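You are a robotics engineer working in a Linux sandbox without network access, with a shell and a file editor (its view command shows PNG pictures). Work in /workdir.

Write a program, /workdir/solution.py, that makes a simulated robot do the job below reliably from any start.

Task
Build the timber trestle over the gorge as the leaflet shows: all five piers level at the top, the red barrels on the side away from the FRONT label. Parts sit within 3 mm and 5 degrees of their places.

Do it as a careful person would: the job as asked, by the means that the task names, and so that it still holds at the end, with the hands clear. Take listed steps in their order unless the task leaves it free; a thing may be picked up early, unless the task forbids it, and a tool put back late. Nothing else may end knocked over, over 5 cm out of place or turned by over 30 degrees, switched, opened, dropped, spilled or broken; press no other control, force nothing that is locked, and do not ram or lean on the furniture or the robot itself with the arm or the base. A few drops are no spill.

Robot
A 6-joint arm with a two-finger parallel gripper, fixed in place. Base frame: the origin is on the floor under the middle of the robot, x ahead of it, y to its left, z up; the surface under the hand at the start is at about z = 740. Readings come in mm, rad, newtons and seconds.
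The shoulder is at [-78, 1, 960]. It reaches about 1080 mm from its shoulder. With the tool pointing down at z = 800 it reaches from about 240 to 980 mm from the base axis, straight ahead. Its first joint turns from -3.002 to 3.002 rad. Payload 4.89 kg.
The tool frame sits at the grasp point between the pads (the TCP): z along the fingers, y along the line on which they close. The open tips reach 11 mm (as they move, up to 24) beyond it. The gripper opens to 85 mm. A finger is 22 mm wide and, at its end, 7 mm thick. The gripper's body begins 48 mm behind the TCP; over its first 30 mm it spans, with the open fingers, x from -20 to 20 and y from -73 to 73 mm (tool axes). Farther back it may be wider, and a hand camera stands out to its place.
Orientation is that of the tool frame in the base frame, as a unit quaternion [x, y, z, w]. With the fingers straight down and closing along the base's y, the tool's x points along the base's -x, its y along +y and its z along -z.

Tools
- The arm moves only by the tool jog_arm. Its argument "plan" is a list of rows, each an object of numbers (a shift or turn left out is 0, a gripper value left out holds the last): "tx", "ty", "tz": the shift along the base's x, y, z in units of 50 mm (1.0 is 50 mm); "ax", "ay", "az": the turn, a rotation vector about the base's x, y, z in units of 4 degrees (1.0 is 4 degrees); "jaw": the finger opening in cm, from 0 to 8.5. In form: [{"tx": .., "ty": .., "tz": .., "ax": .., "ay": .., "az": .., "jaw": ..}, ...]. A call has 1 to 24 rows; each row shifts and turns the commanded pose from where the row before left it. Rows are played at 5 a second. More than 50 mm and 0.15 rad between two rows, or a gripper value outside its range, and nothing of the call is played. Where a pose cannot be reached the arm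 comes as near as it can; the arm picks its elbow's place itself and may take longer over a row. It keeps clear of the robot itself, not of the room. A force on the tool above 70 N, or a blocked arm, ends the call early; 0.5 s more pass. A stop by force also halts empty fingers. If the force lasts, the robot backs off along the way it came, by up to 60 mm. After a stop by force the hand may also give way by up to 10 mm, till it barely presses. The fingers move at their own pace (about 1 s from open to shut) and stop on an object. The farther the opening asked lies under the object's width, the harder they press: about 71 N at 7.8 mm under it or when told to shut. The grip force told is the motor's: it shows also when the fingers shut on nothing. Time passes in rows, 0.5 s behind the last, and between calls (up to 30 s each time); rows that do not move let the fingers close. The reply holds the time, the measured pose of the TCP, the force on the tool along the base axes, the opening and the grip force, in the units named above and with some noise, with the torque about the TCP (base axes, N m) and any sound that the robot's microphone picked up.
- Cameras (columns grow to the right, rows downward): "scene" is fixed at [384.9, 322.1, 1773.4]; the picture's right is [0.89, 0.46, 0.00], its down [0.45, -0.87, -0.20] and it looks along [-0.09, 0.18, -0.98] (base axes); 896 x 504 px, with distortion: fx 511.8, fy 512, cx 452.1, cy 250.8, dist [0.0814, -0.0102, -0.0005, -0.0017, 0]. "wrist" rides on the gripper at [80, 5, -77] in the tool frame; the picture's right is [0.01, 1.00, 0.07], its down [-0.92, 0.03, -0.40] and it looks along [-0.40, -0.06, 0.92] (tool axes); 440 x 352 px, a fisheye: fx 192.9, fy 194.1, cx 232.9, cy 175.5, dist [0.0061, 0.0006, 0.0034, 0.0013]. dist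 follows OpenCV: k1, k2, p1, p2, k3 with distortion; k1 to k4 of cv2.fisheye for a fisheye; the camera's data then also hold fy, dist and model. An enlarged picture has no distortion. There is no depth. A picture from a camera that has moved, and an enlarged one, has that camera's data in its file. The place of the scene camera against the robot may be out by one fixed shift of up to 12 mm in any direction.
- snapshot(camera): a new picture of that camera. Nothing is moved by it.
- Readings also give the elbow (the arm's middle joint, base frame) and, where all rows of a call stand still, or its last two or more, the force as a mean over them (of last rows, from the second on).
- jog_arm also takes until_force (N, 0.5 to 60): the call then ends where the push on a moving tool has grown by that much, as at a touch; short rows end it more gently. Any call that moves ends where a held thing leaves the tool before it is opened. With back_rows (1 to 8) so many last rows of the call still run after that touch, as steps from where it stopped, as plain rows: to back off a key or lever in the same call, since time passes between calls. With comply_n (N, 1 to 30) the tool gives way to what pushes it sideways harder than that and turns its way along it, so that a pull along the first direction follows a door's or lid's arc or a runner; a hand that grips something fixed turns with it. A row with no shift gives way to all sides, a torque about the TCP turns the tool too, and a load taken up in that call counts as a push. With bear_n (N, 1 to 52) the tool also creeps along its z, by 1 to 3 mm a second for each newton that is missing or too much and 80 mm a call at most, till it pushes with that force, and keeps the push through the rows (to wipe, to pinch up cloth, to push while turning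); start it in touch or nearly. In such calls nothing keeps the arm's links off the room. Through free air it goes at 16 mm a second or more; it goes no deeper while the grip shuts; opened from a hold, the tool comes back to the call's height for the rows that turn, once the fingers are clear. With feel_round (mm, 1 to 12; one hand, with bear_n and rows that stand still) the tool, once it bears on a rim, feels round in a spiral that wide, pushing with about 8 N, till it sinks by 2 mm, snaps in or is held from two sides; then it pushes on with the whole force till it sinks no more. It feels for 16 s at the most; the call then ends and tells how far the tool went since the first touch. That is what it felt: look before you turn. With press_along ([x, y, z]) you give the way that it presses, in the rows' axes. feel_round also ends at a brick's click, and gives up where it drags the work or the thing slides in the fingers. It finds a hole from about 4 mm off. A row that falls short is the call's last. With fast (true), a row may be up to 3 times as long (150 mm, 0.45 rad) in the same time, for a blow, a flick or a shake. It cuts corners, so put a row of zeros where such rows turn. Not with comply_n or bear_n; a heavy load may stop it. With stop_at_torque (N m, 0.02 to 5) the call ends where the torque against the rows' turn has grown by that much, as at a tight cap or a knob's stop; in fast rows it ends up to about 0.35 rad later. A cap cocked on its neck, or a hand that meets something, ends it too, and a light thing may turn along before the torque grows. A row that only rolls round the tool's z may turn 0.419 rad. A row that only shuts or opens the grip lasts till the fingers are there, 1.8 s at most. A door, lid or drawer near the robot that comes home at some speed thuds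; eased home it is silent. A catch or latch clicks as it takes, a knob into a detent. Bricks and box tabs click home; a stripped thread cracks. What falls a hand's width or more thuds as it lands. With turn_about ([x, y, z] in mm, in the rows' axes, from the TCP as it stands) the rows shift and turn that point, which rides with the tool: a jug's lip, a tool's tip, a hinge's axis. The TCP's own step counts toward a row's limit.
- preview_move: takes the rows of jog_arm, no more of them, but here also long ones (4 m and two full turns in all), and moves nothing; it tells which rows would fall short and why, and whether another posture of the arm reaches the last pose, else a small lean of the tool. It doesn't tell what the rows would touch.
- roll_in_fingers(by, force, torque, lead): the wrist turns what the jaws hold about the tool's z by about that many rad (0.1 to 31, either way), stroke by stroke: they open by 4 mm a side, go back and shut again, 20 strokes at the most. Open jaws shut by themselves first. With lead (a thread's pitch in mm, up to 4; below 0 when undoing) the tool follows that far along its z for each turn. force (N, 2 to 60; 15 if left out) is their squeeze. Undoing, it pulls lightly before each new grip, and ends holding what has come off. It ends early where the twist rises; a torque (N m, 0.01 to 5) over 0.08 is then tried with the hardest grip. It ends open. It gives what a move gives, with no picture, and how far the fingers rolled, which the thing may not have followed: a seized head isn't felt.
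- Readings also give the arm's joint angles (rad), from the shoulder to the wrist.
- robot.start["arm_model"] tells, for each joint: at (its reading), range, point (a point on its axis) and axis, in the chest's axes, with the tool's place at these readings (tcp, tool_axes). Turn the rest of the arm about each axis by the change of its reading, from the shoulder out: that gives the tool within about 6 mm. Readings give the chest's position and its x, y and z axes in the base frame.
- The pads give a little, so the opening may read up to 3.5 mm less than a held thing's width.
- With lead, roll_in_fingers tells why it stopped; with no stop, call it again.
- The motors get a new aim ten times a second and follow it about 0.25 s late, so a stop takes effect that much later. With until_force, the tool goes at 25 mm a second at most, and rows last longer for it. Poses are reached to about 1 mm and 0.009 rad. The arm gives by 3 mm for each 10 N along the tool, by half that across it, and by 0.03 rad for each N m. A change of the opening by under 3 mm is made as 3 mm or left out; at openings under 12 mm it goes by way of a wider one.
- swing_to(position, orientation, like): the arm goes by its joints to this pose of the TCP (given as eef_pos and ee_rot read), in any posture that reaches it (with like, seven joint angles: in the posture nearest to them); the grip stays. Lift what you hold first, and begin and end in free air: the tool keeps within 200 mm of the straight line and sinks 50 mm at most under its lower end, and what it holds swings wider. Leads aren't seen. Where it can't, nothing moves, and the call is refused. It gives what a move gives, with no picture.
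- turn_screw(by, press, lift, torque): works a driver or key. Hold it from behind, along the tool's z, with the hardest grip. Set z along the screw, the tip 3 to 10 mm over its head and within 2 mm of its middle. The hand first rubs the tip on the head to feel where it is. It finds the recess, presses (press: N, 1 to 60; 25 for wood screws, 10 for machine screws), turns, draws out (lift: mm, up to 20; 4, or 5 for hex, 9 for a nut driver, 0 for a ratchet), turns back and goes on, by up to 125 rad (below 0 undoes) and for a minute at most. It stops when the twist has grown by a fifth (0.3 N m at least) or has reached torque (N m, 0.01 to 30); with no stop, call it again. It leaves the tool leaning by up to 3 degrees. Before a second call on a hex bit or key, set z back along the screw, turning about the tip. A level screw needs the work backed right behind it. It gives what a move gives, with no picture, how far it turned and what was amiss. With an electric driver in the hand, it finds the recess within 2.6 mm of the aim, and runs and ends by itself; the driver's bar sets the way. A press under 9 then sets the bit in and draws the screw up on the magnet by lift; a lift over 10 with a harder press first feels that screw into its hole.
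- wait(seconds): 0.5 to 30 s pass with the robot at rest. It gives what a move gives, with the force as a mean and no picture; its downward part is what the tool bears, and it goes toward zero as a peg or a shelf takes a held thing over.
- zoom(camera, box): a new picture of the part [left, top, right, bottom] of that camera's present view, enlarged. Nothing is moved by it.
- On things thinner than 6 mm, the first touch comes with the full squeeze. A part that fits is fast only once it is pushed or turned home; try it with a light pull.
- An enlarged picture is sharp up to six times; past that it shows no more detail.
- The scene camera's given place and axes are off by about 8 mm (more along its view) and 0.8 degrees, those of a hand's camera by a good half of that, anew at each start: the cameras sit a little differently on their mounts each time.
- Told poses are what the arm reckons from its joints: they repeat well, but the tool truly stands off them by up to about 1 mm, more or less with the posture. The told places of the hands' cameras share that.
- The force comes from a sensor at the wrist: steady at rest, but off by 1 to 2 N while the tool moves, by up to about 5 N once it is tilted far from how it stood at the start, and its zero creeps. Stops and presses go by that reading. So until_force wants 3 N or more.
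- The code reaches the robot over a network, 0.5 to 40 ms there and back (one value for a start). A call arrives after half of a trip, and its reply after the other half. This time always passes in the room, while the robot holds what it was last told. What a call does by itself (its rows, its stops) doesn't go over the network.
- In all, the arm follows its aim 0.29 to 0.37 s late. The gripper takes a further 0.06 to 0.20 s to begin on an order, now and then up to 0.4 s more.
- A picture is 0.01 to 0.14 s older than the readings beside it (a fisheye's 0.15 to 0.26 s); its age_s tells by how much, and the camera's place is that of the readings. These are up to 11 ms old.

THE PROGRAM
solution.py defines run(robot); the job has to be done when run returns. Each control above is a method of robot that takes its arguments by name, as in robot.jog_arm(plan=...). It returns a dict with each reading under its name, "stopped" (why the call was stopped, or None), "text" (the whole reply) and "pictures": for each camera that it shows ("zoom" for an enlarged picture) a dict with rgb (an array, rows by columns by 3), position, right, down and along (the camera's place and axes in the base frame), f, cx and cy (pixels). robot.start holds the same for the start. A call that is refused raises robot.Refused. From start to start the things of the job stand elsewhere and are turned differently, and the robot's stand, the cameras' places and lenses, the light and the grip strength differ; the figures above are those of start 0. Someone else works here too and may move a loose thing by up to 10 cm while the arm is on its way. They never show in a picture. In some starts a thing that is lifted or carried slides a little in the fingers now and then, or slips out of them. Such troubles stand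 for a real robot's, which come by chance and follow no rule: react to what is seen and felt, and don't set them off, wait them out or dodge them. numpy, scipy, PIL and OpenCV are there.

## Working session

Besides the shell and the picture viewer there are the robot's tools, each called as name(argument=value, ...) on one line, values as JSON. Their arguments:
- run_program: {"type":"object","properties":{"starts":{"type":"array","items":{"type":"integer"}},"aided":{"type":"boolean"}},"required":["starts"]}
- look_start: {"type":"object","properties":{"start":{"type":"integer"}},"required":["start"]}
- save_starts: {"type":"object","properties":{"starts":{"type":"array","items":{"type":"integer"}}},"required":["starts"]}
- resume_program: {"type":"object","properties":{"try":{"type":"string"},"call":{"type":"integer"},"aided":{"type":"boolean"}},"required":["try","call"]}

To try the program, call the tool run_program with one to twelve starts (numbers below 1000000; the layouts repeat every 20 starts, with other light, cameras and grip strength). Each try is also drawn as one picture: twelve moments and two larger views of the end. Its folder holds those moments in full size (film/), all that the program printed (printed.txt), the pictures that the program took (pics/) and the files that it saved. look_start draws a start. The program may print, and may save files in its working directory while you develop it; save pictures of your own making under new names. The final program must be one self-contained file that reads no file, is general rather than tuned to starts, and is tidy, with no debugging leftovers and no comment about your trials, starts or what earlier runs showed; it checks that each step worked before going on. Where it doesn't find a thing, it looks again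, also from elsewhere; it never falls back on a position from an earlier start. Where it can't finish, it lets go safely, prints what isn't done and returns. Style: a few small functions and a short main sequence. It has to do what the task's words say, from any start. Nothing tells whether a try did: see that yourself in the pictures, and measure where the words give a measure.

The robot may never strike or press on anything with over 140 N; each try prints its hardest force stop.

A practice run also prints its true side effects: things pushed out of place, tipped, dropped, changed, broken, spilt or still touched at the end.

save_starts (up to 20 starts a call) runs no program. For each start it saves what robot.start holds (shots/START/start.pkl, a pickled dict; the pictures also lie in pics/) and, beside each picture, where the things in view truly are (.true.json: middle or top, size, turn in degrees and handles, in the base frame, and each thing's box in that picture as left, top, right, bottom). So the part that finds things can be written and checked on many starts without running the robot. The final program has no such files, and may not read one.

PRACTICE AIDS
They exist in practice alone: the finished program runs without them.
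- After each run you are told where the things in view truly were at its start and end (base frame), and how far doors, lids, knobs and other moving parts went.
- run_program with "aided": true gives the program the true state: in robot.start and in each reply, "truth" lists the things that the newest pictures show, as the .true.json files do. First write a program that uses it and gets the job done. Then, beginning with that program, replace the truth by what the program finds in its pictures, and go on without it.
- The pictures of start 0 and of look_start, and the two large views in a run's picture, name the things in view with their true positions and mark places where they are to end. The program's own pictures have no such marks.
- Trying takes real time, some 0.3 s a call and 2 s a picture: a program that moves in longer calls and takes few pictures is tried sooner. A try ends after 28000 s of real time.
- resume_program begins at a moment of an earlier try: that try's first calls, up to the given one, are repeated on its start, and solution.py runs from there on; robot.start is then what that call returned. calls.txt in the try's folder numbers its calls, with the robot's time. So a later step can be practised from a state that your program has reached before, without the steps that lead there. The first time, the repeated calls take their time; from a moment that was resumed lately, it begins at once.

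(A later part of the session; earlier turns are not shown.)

View /workdir/v/m0.png

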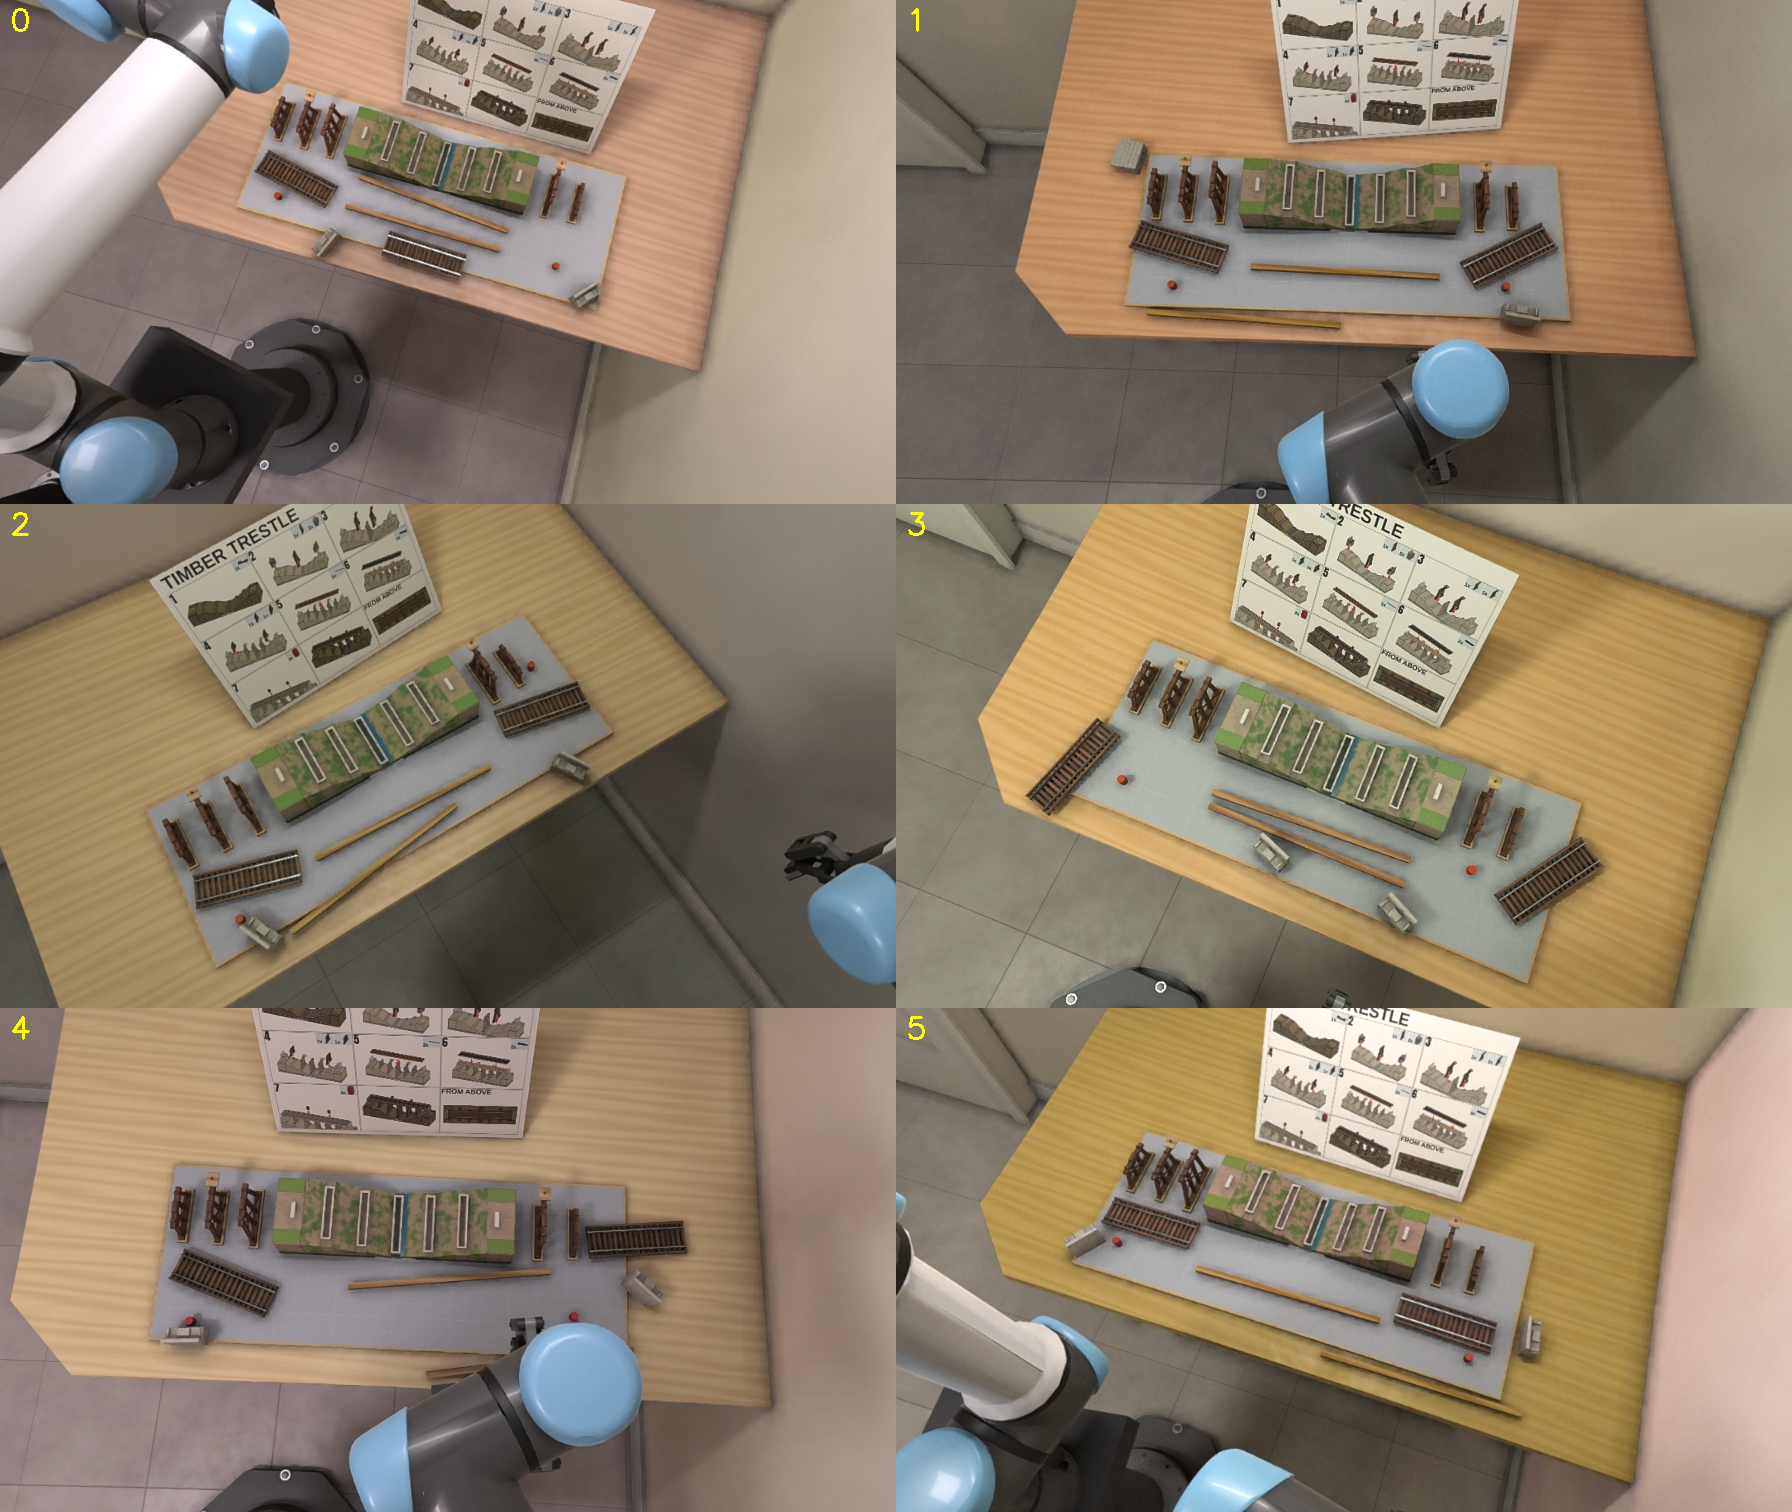

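View /workdir/v/m1.png

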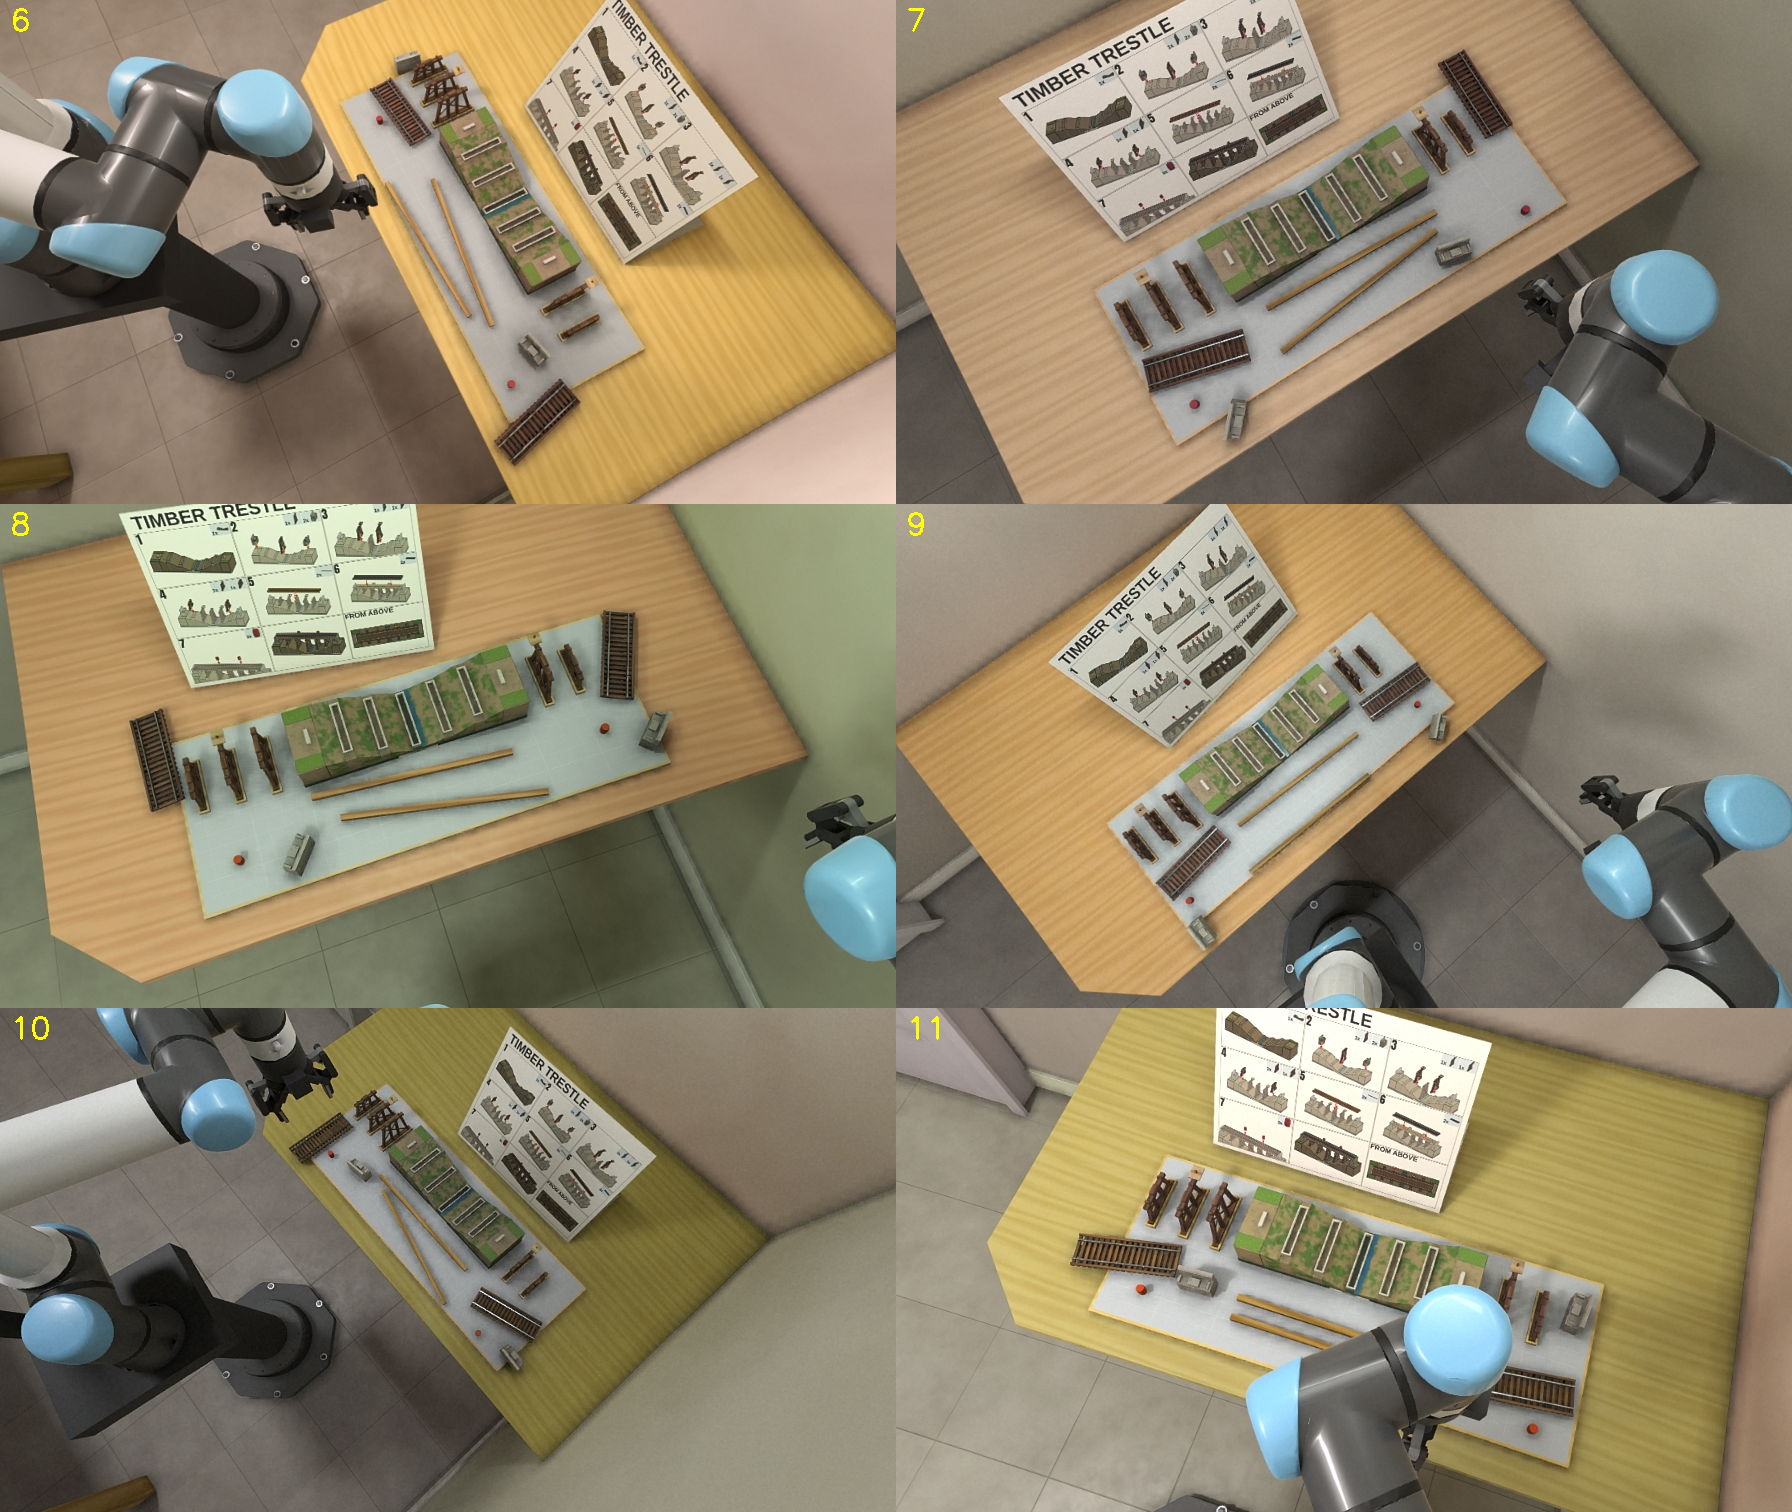

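```bash
cd /workdir; python3 - <<'E'
import json,pickle,numpy as np
for s in range(20):
    t=json.load(open(f'shots/{s}/pics/000_scene.true.json'))['things']
    t2=json.load(open(f'shots/{s}/pics/000_wrist.true.json'))['things']
    for x in t2:
        if not any(y['name']==x['name'] and y['centre']==x['centre'] for y in t): t.append(x)
    D={x['name']:x for x in t}
    a=np.array(D['short timber pier']['centre']);b=np.array(D['shortest timber pier']['centre'])
    L=np.linalg.norm((b-a)[:2]); yaw=np.arctan2(*(b-a)[1::-1]); sc=L/636.4
    R=np.array([[np.cos(yaw),np.sin(yaw)],[-np.sin(yaw),np.cos(yaw)]])
    o=(a+b)[:2]/2; z0=D['short timber pier']['foot_top_z'][0]
    out=[]
    for x in t:
        if 'pier' in x['name'] and s>0: continue
        p=R@(np.array(x['centre'][:2])-o)/sc
        out.append(f"{x['name'].split()[-1][:4]}({p[0]:.0f},{p[1]:.0f},{x['centre'][2]-z0:.0f}|{(x['yaw']-np.degrees(yaw)+180)%360-180:.0f}"+(f" T{x['tilt']}" if x['tilt'] else '')+")")
    print(s,f'sc {sc:.3f} yaw {np.degrees(yaw):.1f} o {o} z0 {z0}',' '.join(sorted(out)))
E
cat > solution.py <<'E'
import numpy as np, pickle
def run(robot):
    out={}
    boxes={'leaf':(140,0,450,230),'l1':(150,40,300,140),'l2':(260,0,420,100),'l3':(200,110,350,230),'l4':(300,60,450,170),'g1':(240,210,400,330),'g2':(350,140,500,270),'p1':(140,260,290,380),'p2':(450,110,600,230),'d':(180,340,330,470)}
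    for k,b in boxes.items():
        r=robot.zoom(camera='scene',box=list(b))
        out[k]=r['pictures']['zoom']
    print(r['text'])
    print({k:(v if k!='rgb' else v.shape) for k,v in out['d'].items()})
    pickle.dump(out,open('z.pkl','wb'))
E
```

```text
0 sc 1.000 yaw 11.3 o [168.  663.5] z0 749.0 abut(-145,-226,19|-22 T10) abut(377,-183,23|139) barr(-272,-160,9|-143) barr(309,-141,9|-150) boar(29,-56,-1|-0) deck(-250,-115,6|169) deck(49,-194,6|-1) gorg(29,-0,34|-0) pier(-204,1,44|180) pier(-261,7,35|-0) pier(-318,-0,26|180) pier(261,6,40|-0) pier(318,0,21|180) stri(29,-140,5|180) stri(35,-85,5|176)
1 sc 1.038 yaw -10.3 o [325. 693.] z0 741.0 abut(-384,79,4|172 T90) abut(319,-202,24|-99) barr(-271,-169,10|115) barr(301,-151,10|157) deck(-268,-97,7|165) deck(309,-93,7|28) stri(-145,-221,-2|177) stri(24,-133,6|-1)
2 sc 1.007 yaw -14.0 o [372.  601.5] z0 747.0 abut(-266,-201,23|-155) abut(296,-222,20|33 T11) barr(-288,-160,9|-83) barr(353,-20,9|106) deck(-254,-108,7|163) deck(321,-103,7|170) stri(-67,-197,6|-172) stri(17,-142,6|178)
3 sc 1.036 yaw 2.0 o [207.5 716.5] z0 743.0 abut(-13,-175,24|69) abut(195,-187,24|64) barr(-281,-155,10|123) barr(280,-81,10|-72) deck(-363,-162,5|74 T12) deck(393,-50,7|55) stri(24,-109,6|-177) stri(28,-141,6|-180)
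4 sc 0.998 yaw -7.1 o [351. 638.] z0 754.0 abut(-286,-198,23|-87) abut(429,-89,20|-128 T11) barr(-287,-174,9|-97) barr(320,-139,9|-127) deck(-243,-110,7|-20) deck(423,-6,5|7 T5) stri(119,-86,6|7) stri(251,-215,4|9 T12)
5 sc 1.015 yaw -8.3 o [348.5 528.5] z0 755.0 abut(-339,-165,24|-35) abut(431,-92,15|-174) barr(-290,-147,10|-24) barr(344,-157,10|125) deck(-252,-94,7|-180) deck(293,-108,7|179) stri(25,-145,6|1) stri(278,-219,-3|1)
6 sc 1.028 yaw 15.0 o [ 76.  798.5] z0 750.0 abut(-368,-27,15|-7) abut(316,-103,24|103) barr(-264,-145,10|91) barr(349,-168,10|3) boar(28,-57,0|0) deck(-265,-97,7|-174) deck(426,-158,3|-77 T11) gorg(28,0,36|0) stri(39,-186,6|-177) stri(76,-127,6|173)
7 sc 0.978 yaw -12.7 o [476.5 648.5] z0 758.0 abut(-251,-220,20|140 T12) abut(190,-176,22|78) barr(-295,-164,9|-178) barr(335,-179,9|174) boar(28,-57,-1|-0) deck(-260,-104,6|166) deck(384,46,6|-92) stri(25,-146,6|-173) stri(41,-95,6|-1)
8 sc 1.011 yaw -6.7 o [272.5 645.5] z0 751.0 abut(-195,-161,24|-37) abut(398,-149,24|-45) barr(-283,-137,10|70) barr(327,-118,10|-170) deck(-373,70,-1|92 T8) deck(403,1,7|-114) stri(41,-155,6|-11) stri(8,-91,6|175)
9 sc 0.980 yaw 5.1 o [160.5 585.5] z0 748.0 abut(-326,-225,19|178 T11) abut(334,-222,19|130 T12) barr(-310,-158,9|124) barr(337,-151,9|-4) deck(-256,-101,6|-174) deck(318,-95,6|176) stri(-16,-197,6|-1) stri(26,-106,6|-2)
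10 sc 1.029 yaw 6.1 o [132.5 754. ] z0 751.0 abut(-187,-129,24|-82) abut(406,-157,24|-94) barr(-274,-157,9|-158) barr(316,-179,9|-57) boar(29,-57,0|-0) deck(-328,-148,7|90) deck(327,-100,7|-162) gorg(29,-0,36|-0) stri(20,-99,6|-0) stri(52,-155,6|-12)
11 sc 1.025 yaw -0.8 o [184.  664.5] z0 757.0 abut(-203,-116,23|93) abut(371,20,23|-7) barr(-284,-151,9|4) barr(346,-168,9|-117) boar(28,-57,-1|-0) deck(-330,-105,6|-169) deck(313,-115,6|-173) gorg(28,-0,35|-0) stri(28,-116,6|180) stri(29,-148,6|180)
12 sc 0.980 yaw -4.2 o [333. 557.] z0 743.0 abut(20,-192,22|-42) abut(380,-27,22|-128) barr(-313,-153,8|52) barr(293,-76,8|88) boar(29,-57,-1|0) deck(-248,-102,6|175) deck(148,-169,6|15) gorg(29,0,33|0) stri(-125,82,5|179) stri(39,-101,5|-175)
13 sc 0.990 yaw 12.0 o [162.  691.5] z0 754.0 abut(-334,85,23|-99) abut(23,-187,23|-24) barr(-306,-166,9|-90) barr(332,-165,9|179) boar(28,-57,0|-0) deck(-266,-91,6|179) deck(415,-135,6|158 T6) gorg(28,1,34|-0) stri(10,-149,6|-176) stri(8,-97,6|-172)
14 sc 1.027 yaw 4.1 o [159.  676.5] z0 741.0 abut(-129,-185,24|104) abut(-56,-201,24|40) barr(-288,-148,10|-106) barr(336,-153,10|19) boar(28,-57,0|-0) deck(-253,-105,7|166) deck(322,-97,7|-158) gorg(28,0,36|-0) stri(24,-100,6|-176) stri(32,-133,6|-176)
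15 sc 0.974 yaw -12.0 o [428.  561.5] z0 748.0 abut(-199,-109,23|147) abut(364,13,23|-142) barr(-288,-187,9|-31) barr(335,-178,9|-107) boar(29,-57,0|0) deck(-393,-114,3|-180 T4) deck(380,-126,6|-61) gorg(29,-1,34|0) leaf(120,229,124|-6) stri(119,-223,-3|-2) stri(45,-117,6|166)
16 sc 0.998 yaw -13.3 o [437. 525.] z0 755.0 abut(-95,-175,23|-164) abut(385,37,23|-48) barr(-268,-155,9|171) barr(325,-168,9|50) boar(28,-57,0|0) deck(-252,-93,7|-180) deck(296,-119,7|177) gorg(28,-1,35|0) stri(227,-202,6|179) stri(29,-106,6|-178)
17 sc 1.042 yaw -9.9 o [400.5 691. ] z0 747.0 abut(-322,-168,24|-72) abut(279,-249,4|-95 T90) barr(-276,-152,10|96) barr(328,-165,10|60) deck(-249,-99,7|176) deck(304,-107,7|-179) stri(11,-197,6|172) stri(31,-88,6|175)
18 sc 1.019 yaw -36.2 o [469.5 393.5] z0 754.0 abut(-211,-146,24|-134) abut(141,-227,15|-89) barr(-285,-142,9|-14) barr(282,-164,9|-43) boar(28,-57,0|0) deck(-363,-138,5|-116 T9) deck(308,-93,7|22) gorg(28,1,35|0) leaf(-93,218,124|-1) stri(-131,81,6|179) stri(39,-137,6|-180)
19 sc 1.019 yaw 14.4 o [  3.  719.5] z0 741.0 abut(-366,-56,15|-37) abut(148,-182,23|-92) barr(-279,-153,9|43) barr(310,-156,9|43) boar(34,-57,0|1) deck(-234,-90,7|-8) deck(322,-94,7|14) gorg(34,-1,35|1) stri(20,-135,6|180) stri(37,-103,6|178)
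```

run_program(starts=[2], aided=true)

```text
start 2: the program ran to its end; ended at 0 s after 10 calls; force stops 0; side effects: none; picture: runs/002_start2/film.png
truly, at the start (base frame, mm): shortest timber pier middle [683.0, 524.0, 768.0], turned 166.0 degrees; medium timber pier middle [118.0, 671.0, 783.0], turned -14.0 degrees; tallest timber pier middle [172.0, 651.0, 791.0], turned 166.0 degrees; tall timber pier middle [629.0, 544.0, 788.0], turned -14.0 degrees; short timber pier middle [61.0, 679.0, 774.0], turned 166.0 degrees; stone abutment middle [63.0, 470.0, 770.0], turned -169.0 degrees; long stringer middle [258.0, 425.0, 753.0], turned 174.0 degrees; track deck middle [98.0, 558.0, 754.0], turned 149.0 degrees; red water barrel middle [51.0, 515.0, 756.0], turned -97.0 degrees; stone abutment middle [607.0, 312.0, 767.0], turned 19.0 degrees; long stringer middle [354.0, 459.0, 753.0], turned 164.0 degrees; track deck middle [661.0, 423.0, 754.0], turned 156.0 degrees; red water barrel middle [712.0, 496.0, 756.0], turned 92.0 degrees
truly, at the end (base frame, mm): shortest timber pier middle [683.0, 524.0, 768.0], turned 166.0 degrees; medium timber pier middle [118.0, 671.0, 783.0], turned -14.0 degrees; tallest timber pier middle [172.0, 651.0, 791.0], turned 166.0 degrees; tall timber pier middle [629.0, 544.0, 788.0], turned -14.0 degrees; short timber pier middle [61.0, 679.0, 774.0], turned 166.0 degrees; stone abutment middle [63.0, 470.0, 770.0], turned -169.0 degrees; long stringer middle [258.0, 425.0, 753.0], turned 174.0 degrees; track deck middle [98.0, 558.0, 754.0], turned 149.0 degrees; red water barrel middle [51.0, 515.0, 756.0], turned -97.0 degrees; stone abutment middle [607.0, 312.0, 767.0], turned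 19.0 degrees; long stringer middle [354.0, 459.0, 753.0], turned 164.0 degrees; track deck middle [661.0, 423.0, 754.0], turned 156.0 degrees; red water barrel middle [712.0, 496.0, 756.0], turned 92.0 degrees
3.93 times; it has an f, cx and cy of its own
{'position': array([ 176.8,  179.7, 1819.3]), 'right': array([ 0.7076, -0.7066,  0.    ]), 'down': array([-0.6554, -0.6563, -0.3738]), 'along': array([ 0.2641,  0.2645, -0.9275]), 'f': 2524.7, 'cx': 1216.8, 'cy': -344.3, 'age_s': 0.062, 'rgb': (506, 896, 3)}
```

```bash
cd /workdir; ls -R runs/002_start2 | head -60; cat runs/002_start2/calls.txt; cat runs/002_start2/printed.txt
```

```text
runs/002_start2:
calls.txt
film
film.png
pics
printed.txt
solution.py
z.pkl

runs/002_start2/film:
00_0s.png
01_0s.png
02_0s.png
03_0s.png
04_0s.png
05_0s.png
06_0s.png
07_0s.png
08_0s.png
09_0s.png
10_0s.png
11_0s.png

runs/002_start2/pics:
000_scene.json
000_scene.png
000_wrist.json
000_wrist.png
001_zoom.json
001_zoom.png
002_zoom.json
002_zoom.png
003_zoom.json
003_zoom.png
004_zoom.json
004_zoom.png
005_zoom.json
005_zoom.png
006_zoom.json
006_zoom.png
007_zoom.json
007_zoom.png
008_zoom.json
008_zoom.png
009_zoom.json
009_zoom.png
010_zoom.json
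010_zoom.png
1 0.0 s zoom
2 0.0 s zoom
3 0.1 s zoom
4 0.1 s zoom
5 0.1 s zoom
6 0.1 s zoom
7 0.1 s zoom
8 0.1 s zoom
9 0.1 s zoom
10 0.2 s zoom
3.93 times; it has an f, cx and cy of its own
{'position': array([ 176.8,  179.7, 1819.3]), 'right': array([ 0.7076, -0.7066,  0.    ]), 'down': array([-0.6554, -0.6563, -0.3738]), 'along': array([ 0.2641,  0.2645, -0.9275]), 'f': 2524.7, 'cx': 1216.8, 'cy': -344.3, 'age_s': 0.062, 'rgb': (506, 896, 3)}
```

look_start(start=12)

```text
time_s: 0.0
eef_pos: [77.0, 620.1, 1019.3]
ee_rot: [-0.001, 1.0, 0.0, 0.0]
force: [0.0, 0.0, 0.0]
ft_torque: [0.0, 0.0, 0.0]
gripper_width: 85.2
finger_force: 0.0
joint angles: [1.326, 0.305, 0.0, 1.534, 1.84, 1.569, 1.325]
elbow: [84.0, 125.0, 1365.0]
chest position: [0.0, -0.0, 959.9]
chest axes: [[1.0, -0.0003, 0.0], [0.0003, 1.0, 0.0], [0.0, 0.0, 1.0]]
pictures: runs/003_start12/pics/000_scene.png, runs/003_start12/pics/000_wrist.png
```

View /workdir/runs/002_start2/pics/001_zoom.png

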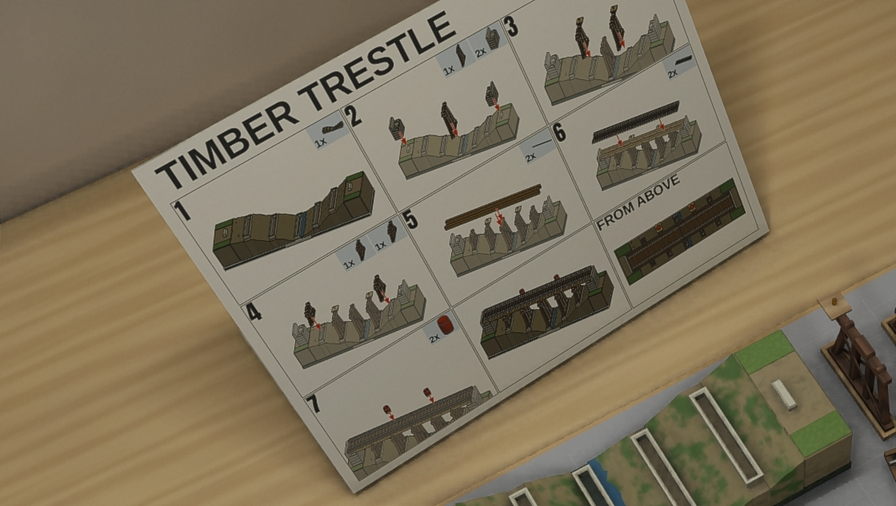

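```bash
cd /workdir; cat > mont.py <<'E'
import cv2,numpy as np,sys
def mont(ims,cols,out=None,scale=1):
    ims=[cv2.imread(i) if isinstance(i,str) else i for i in ims]
    ims=[cv2.cvtColor(i,cv2.COLOR_GRAY2BGR) if i.ndim==2 else i for i in ims]
    if scale!=1: ims=[cv2.resize(i,None,fx=scale,fy=scale,interpolation=cv2.INTER_AREA if scale<1 else cv2.INTER_CUBIC) for i in ims]
    h=max(i.shape[0] for i in ims);w=max(i.shape[1] for i in ims)
    rows=(len(ims)+cols-1)//cols
    m=np.zeros((rows*h,cols*w,3),np.uint8)
    for k,i in enumerate(ims): m[k//cols*h:k//cols*h+i.shape[0],k%cols*w:k%cols*w+i.shape[1]]=i
    if out: cv2.imwrite(out,m)
    return m
if __name__=='__main__':
    mont(sys.argv[4:],int(sys.argv[2]),sys.argv[1],float(sys.argv[3]))
E
python3 mont.py v/a.png 2 1 runs/002_start2/pics/00{6,7,8,9}_zoom.png runs/002_start2/pics/010_zoom.png runs/002_start2/pics/004_zoom.png
```

```text
(no output)
```

View /workdir/v/a.png

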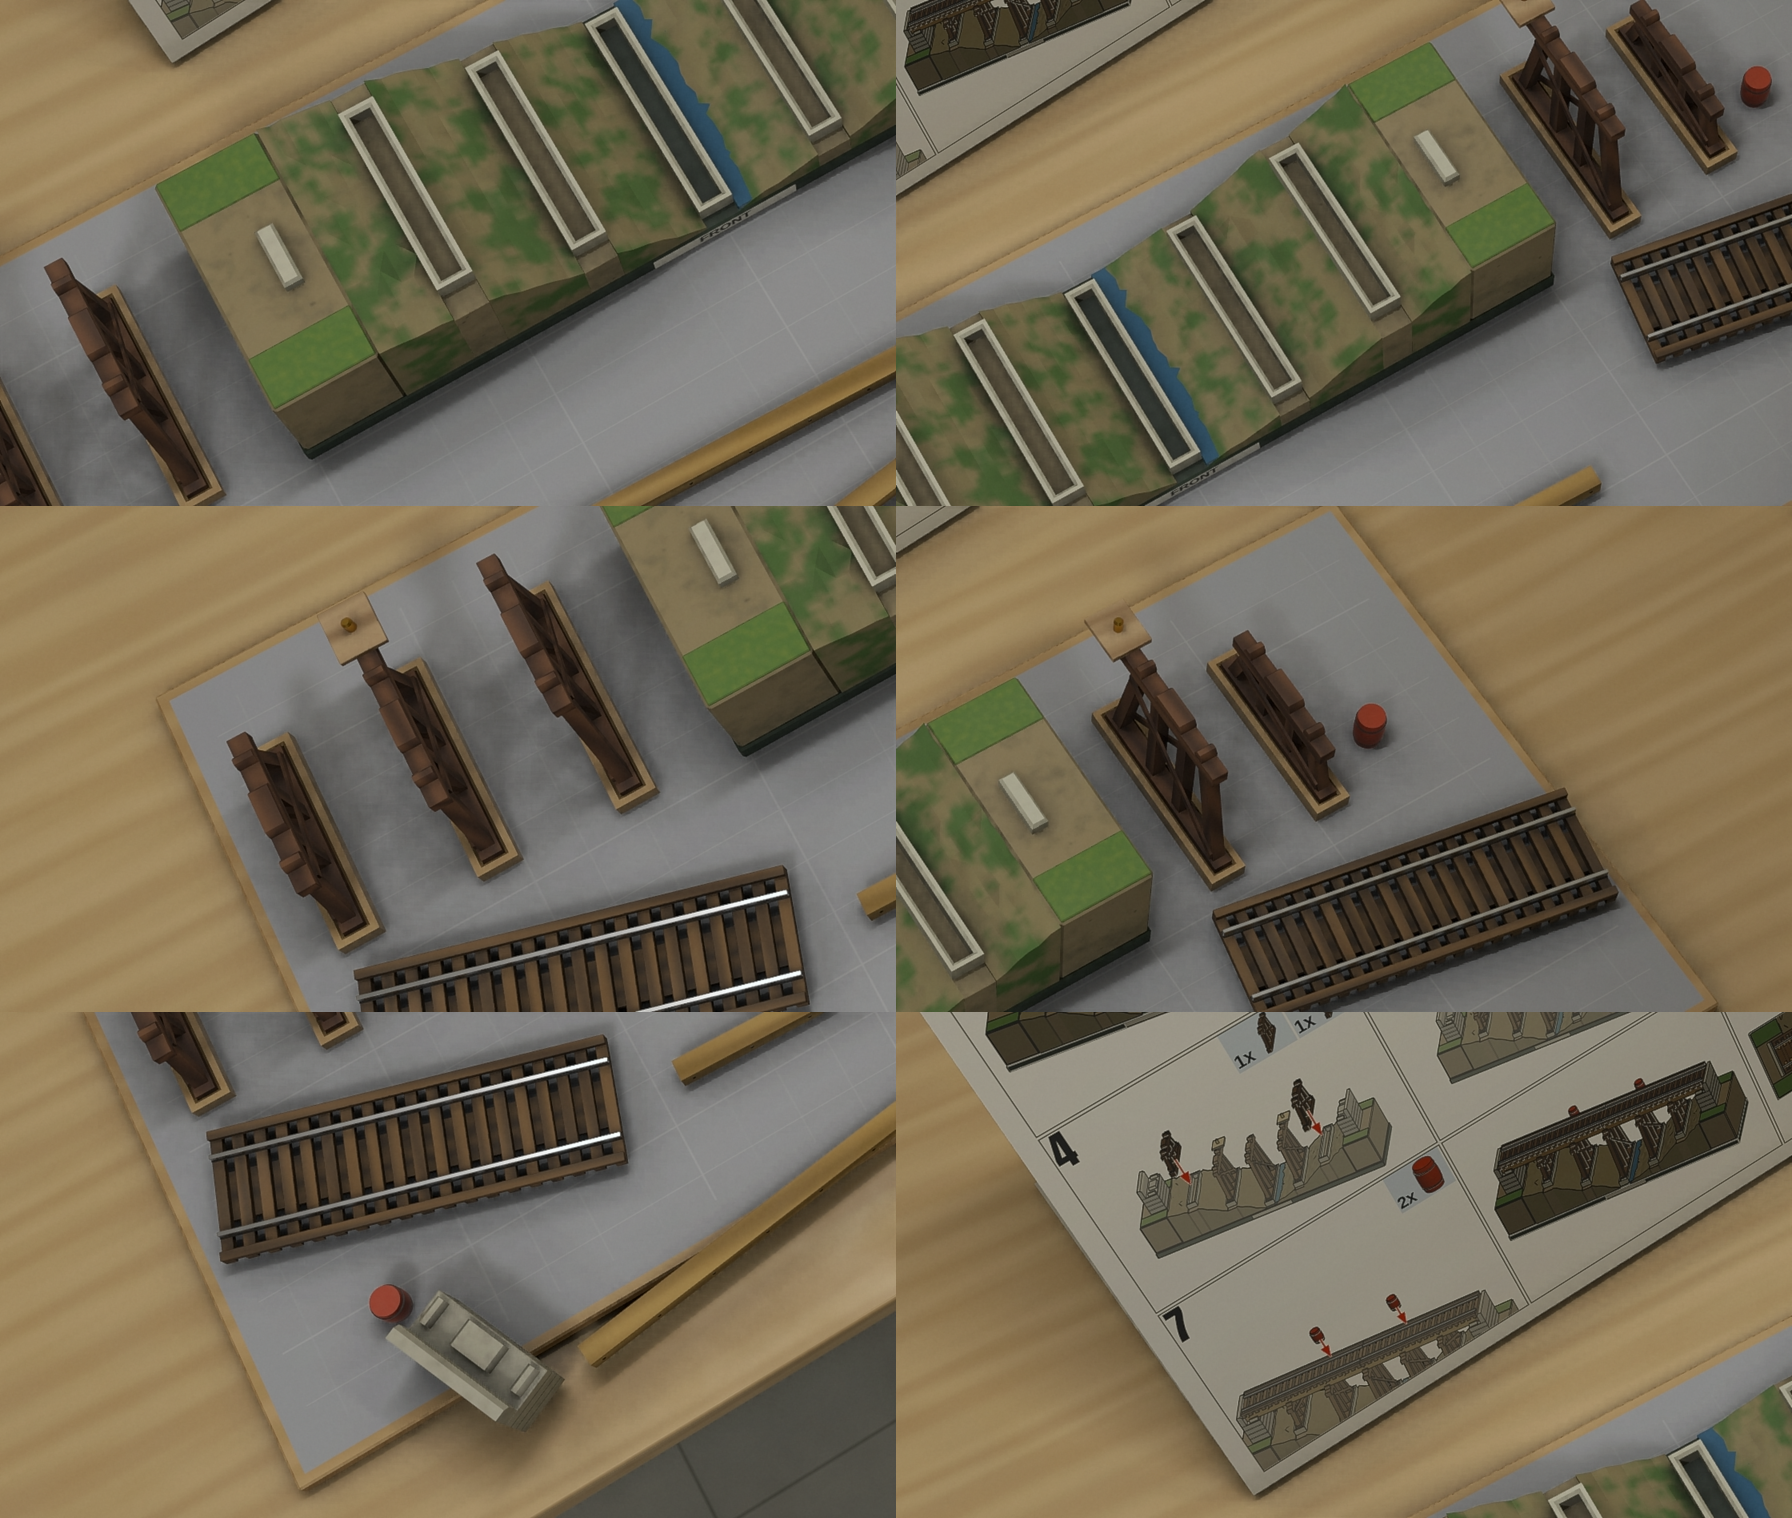

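View /workdir/runs/002_start2/film.png

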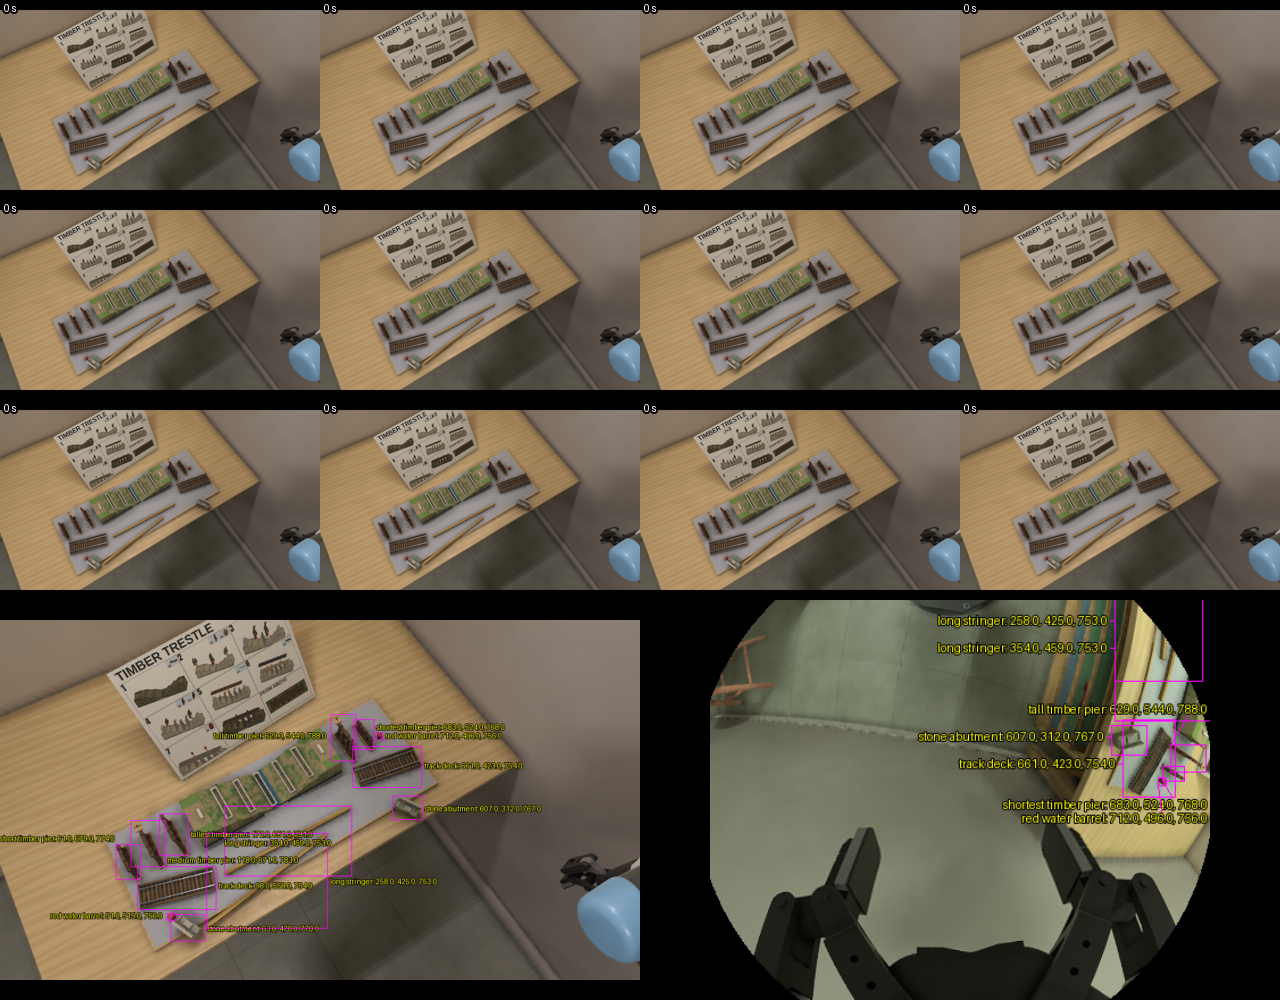

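```bash
cd /workdir; cat > base.py <<'E'
import numpy as np, pickle, time
from scipy.spatial.transform import Rotation as Rot
def rz(a): return Rot.from_rotvec([0,0,a]).as_matrix()
def rx(a): return Rot.from_rotvec([a,0,0]).as_matrix()
def ry(a): return Rot.from_rotvec([0,a,0]).as_matrix()
DOWN=np.diag([-1.,1,-1])
LOG=[]
class Arm:
    def __init__(s,robot):
        s.r=robot; s.last=robot.start
    @property
    def p(s): return np.array(s.last['eef_pos'],float)
    @property
    def R(s): return Rot.from_quat(s.last['ee_rot']).as_matrix()
    def go(s,p=None,R=None,jaw=None,step=45,tail=0,**kw):
        d=np.zeros(3) if p is None else np.array(p)-s.p
        w=np.zeros(3) if R is None else Rot.from_matrix(R@s.R.T).as_rotvec()
        n=max(1,int(np.ceil(max(np.linalg.norm(d)/step,np.linalg.norm(w)/0.14))))
        row=dict(zip(('tx','ty','tz','ax','ay','az'),map(float,np.r_[d/n/50,np.degrees(w)/n/4])))
        if jaw is not None: row['jaw']=jaw/10
        rows=[row]*n+[{'tx':0.}]*tail
        while rows:
            t=time.time()
            s.last=s.r.jog_arm(plan=rows[:24],**kw); rows=rows[24:]
            print('go',n,'t',s.last['time_s'],'err',None if p is None else np.round(s.p-p,2),None if R is None else np.round(np.degrees(Rot.from_matrix(s.R@R.T).as_rotvec()),2),s.last['force'],s.last['gripper_width'],s.last['finger_force'],s.last['stopped'],list(s.last.get('pictures',{})),round(time.time()-t,1))
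            if s.last['stopped']: break
        return s.last
    def zoom_at(s,P,half,tag,cam='wrist',c=None):
        c=c or s.last['pictures'][cam]
        v=np.array([c['right'],c['down'],c['along']])@(np.array(P)-c['position'])
        if cam=='wrist':
            th=np.arctan2(np.hypot(v[0],v[1]),v[2]); u=v[:2]/np.hypot(*v[:2])*th*c['f']+[c['cx'],c['cy']]
        else: u=v[:2]/v[2]*c['f']+[c['cx'],c['cy']]
        H,W=c['rgb'].shape[:2]
        hw=max(half/np.linalg.norm(v)*c['f'],W/12); hh=hw*H/W
        box=[u[0]-hw,u[1]-hh,u[0]+hw,u[1]+hh]
        t=time.time()
        r=s.r.zoom(camera=cam,box=[float(b) for b in box])
        z=r['pictures']['zoom']; print(tag,np.round(box),r['text'],round(time.time()-t,1))
        LOG.append(dict(tag=tag,cam=cam,pic=z,p=s.p,R=s.R,truth=r.get('truth')))
        return z
E
cat > body.py <<'E'
def run(robot):
    a=Arm(robot)
    T=robot.start['truth']; print(type(T), T if not isinstance(T,list) else T[:2])
    G=np.array([196.,669,749]); Y=rz(np.radians(11.3))
    W=lambda x,y,z: G+Y@np.array([x,y,z],float)
    r=a.go(W(0,-100,300),Y@rz(np.pi/2)@DOWN); print(r['text']); print(r.keys())
    for i in range(3): a.go(W(0,-100,300),Y@rz(np.pi/2)@DOWN)
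    for i in range(3): print(a.go()['eef_pos'])
    t=time.time(); r=robot.snapshot(camera='wrist'); print(r.keys(), r['text'],time.time()-t)
    c=r['pictures']['wrist']
    a.zoom_at(W(0,0,40),220,'gorge',c=c)
    a.zoom_at(W(0,0,20),60,'gorge',c=c)
    a.zoom_at(W(-170,0,69),60,'gorge',c=c)
    for l in LOG: print({k:v for k,v in l['pic'].items() if k!='rgb'},l['pic']['rgb'].shape)
    print({k:v for k,v in c.items() if k!='rgb'})
    for box in ([0,0,440,352],[100,0,200,352],[-50,100,100,200],[20,150,420,200]):
        try:
            r=robot.zoom(camera='wrist',box=box); print(r['text'],{k:(v if k!='rgb' else v.shape) for k,v in r['pictures']['zoom'].items()})
        except robot.Refused as e: print('refused',e)
    for box in ([0,0,896,504],[300,0,400,300],[300,100,500,300]):
        try:
            r=robot.zoom(camera='scene',box=box); print(r['text'],{k:(v if k!='rgb' else v.shape) for k,v in r['pictures']['zoom'].items()})
        except robot.Refused as e: print('refused',e)
    pickle.dump(LOG,open('log.pkl','wb'))
E
cat base.py body.py > solution.py
```

```text
(no output)
```

run_program(starts=[0], aided=true)

```text
start 0: the program ran to its end; ended at 8 s after 18 calls; force stops 0; side effects: none; picture: runs/004_start0/film.png
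truly, at the start (base frame, mm): shortest timber pier middle [480.0, 726.0, 770.0], turned -169.0 degrees; medium timber pier middle [-89.0, 619.0, 784.0], turned 11.0 degrees; tallest timber pier middle [-32.0, 624.0, 793.0], turned -169.0 degrees; tall timber pier middle [423.0, 721.0, 789.0], turned 11.0 degrees; short timber pier middle [-144.0, 601.0, 775.0], turned -169.0 degrees; stone abutment middle [70.0, 413.0, 768.0], turned -11.0 degrees; long stringer middle [219.0, 587.0, 754.0], turned -173.0 degrees; track deck middle [-55.0, 502.0, 755.0], turned 180.0 degrees; red water barrel middle [-67.0, 453.0, 758.0], turned -132.0 degrees; stone abutment middle [574.0, 558.0, 772.0], turned 150.0 degrees; long stringer middle [224.0, 532.0, 754.0], turned -169.0 degrees; track deck middle [254.0, 483.0, 755.0], turned 10.0 degrees; red water barrel middle [499.0, 586.0, 758.0], turned -139.0 degrees; plaster gorge middle [196.0, 669.0, 783.0], turned 11.0 degrees; trestle kit board middle [207.0, 614.0, 748.0], turned 11.0 degrees
truly, at the end (base frame, mm): shortest timber pier middle [480.0, 726.0, 770.0], turned -169.0 degrees; medium timber pier middle [-89.0, 619.0, 784.0], turned 11.0 degrees; tallest timber pier middle [-32.0, 624.0, 793.0], turned -169.0 degrees; tall timber pier middle [423.0, 721.0, 789.0], turned 11.0 degrees; short timber pier middle [-144.0, 601.0, 775.0], turned -169.0 degrees; stone abutment middle [70.0, 413.0, 768.0], turned -11.0 degrees; long stringer middle [219.0, 587.0, 754.0], turned -173.0 degrees; track deck middle [-55.0, 502.0, 755.0], turned 180.0 degrees; red water barrel middle [-67.0, 453.0, 758.0], turned -132.0 degrees; stone abutment middle [574.0, 558.0, 772.0], turned 150.0 degrees; long stringer middle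 [224.0, 532.0, 754.0], turned -169.0 degrees; track deck middle [254.0, 483.0, 755.0], turned 10.0 degrees; red water barrel middle [499.0, 586.0, 758.0], turned -139.0 degrees; plaster gorge middle [196.0, 669.0, 783.0], turned 11.0 degrees; trestle kit board middle [207.0, 614.0, 748.0], turned 11.0 degrees; trestle leaflet middle [236.0, 896.0, 873.0], turned 11.0 degrees
,  0.4039, -0.9145]), 'f': 1125.2, 'cx': 168.7, 'cy': 152.4, 'age_s': 0.217} (440, 440, 3)
{'position': array([ 227. ,  490.8, 1125.9]), 'right': array([-0.9768, -0.2039, -0.0655]), 'down': array([-0.2129,  0.8918,  0.3992]), 'along': array([-0.023 ,  0.4039, -0.9145]), 'f': 844.5, 'cx': -258.5, 'cy': 88.0, 'age_s': 0.227} (440, 440, 3)
{'position': array([ 227. ,  490.8, 1125.9]), 'right': array([-0.9768, -0.2039, -0.0655]), 'down': array([-0.2129,  0.8918,  0.3992]), 'along': array([-0.023 ,  0.4039, -0.9145]), 'f': 192.9, 'cx': 232.9, 'cy': 175.5, 'fy': 194.1, 'dist': array([0.0061, 0.0006, 0.0034, 0.0013]), 'model': 'fisheye', 'age_s': 0.233}
0.53 times; it has an f, cx and cy of its own {'position': array([ 227. ,  490.8, 1125.9]), 'right': array([-0.9768, -0.2039, -0.0655]), 'down': array([-0.2129,  0.8918,  0.3992]), 'along': array([-0.023 ,  0.4039, -0.9145]), 'f': 102.6, 'cx': 219.8, 'cy': 219.8, 'age_s': 0.223, 'rgb': (440, 440, 3)}
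0.60 times; it has an f, cx and cy of its own {'position': array([ 227. ,  490.8, 1125.9]), 'right': array([-0.9768, -0.2039, -0.0655]), 'down': array([-0.2129,  0.8918,  0.3992]), 'along': array([-0.023 ,  0.4039, -0.9145]), 'f': 116.7, 'cx': 250.0, 'cy': 189.7, 'age_s': 0.22, 'rgb': (440, 440, 3)}
refused -50 is not a number from 0 to 440
0.68 times; it has an f, cx and cy of its own {'position': array([ 227. ,  490.8, 1125.9]), 'right': array([-0.9768, -0.2039, -0.0655]), 'down': array([-0.2129,  0.8918,  0.3992]), 'along': array([-0.023 ,  0.4039, -0.9145]), 'f': 130.9, 'cx': 251.0, 'cy': 220.4, 'age_s': 0.227, 'rgb': (440, 440, 3)}
1.02 times; it has an f, cx and cy of its own {'position': array([ 384.9,  322.1, 1773.4]), 'right': array([0.8893, 0.4573, 0.    ]), 'down': array([ 0.4477, -0.8706, -0.2041]), 'along': array([-0.0933,  0.1815, -0.9789]), 'f': 523.0, 'cx': 449.9, 'cy': 251.3, 'age_s': 0.047, 'rgb': (506, 896, 3)}
1.71 times; it has an f, cx and cy of its own {'position': array([ 384.9,  322.1, 1773.4]), 'right': array([0.8893, 0.4573, 0.    ]), 'down': array([ 0.4477, -0.8706, -0.2041]), 'along': array([-0.0933,  0.1815, -0.9789]), 'f': 877.4, 'cx': 620.7, 'cy': 421.3, 'age_s': 0.044, 'rgb': (506, 896, 3)}
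2.54 times; it has an f, cx and cy of its own {'position': array([ 384.9,  322.1, 1773.4]), 'right': array([0.8893, 0.4573, 0.    ]), 'down': array([ 0.4477, -0.8706, -0.2041]), 'along': array([-0.0933,  0.1815, -0.9789]), 'f': 1302.5, 'cx': 578.9, 'cy': 380.5, 'age_s': 0.018, 'rgb': (506, 896, 3)}
```

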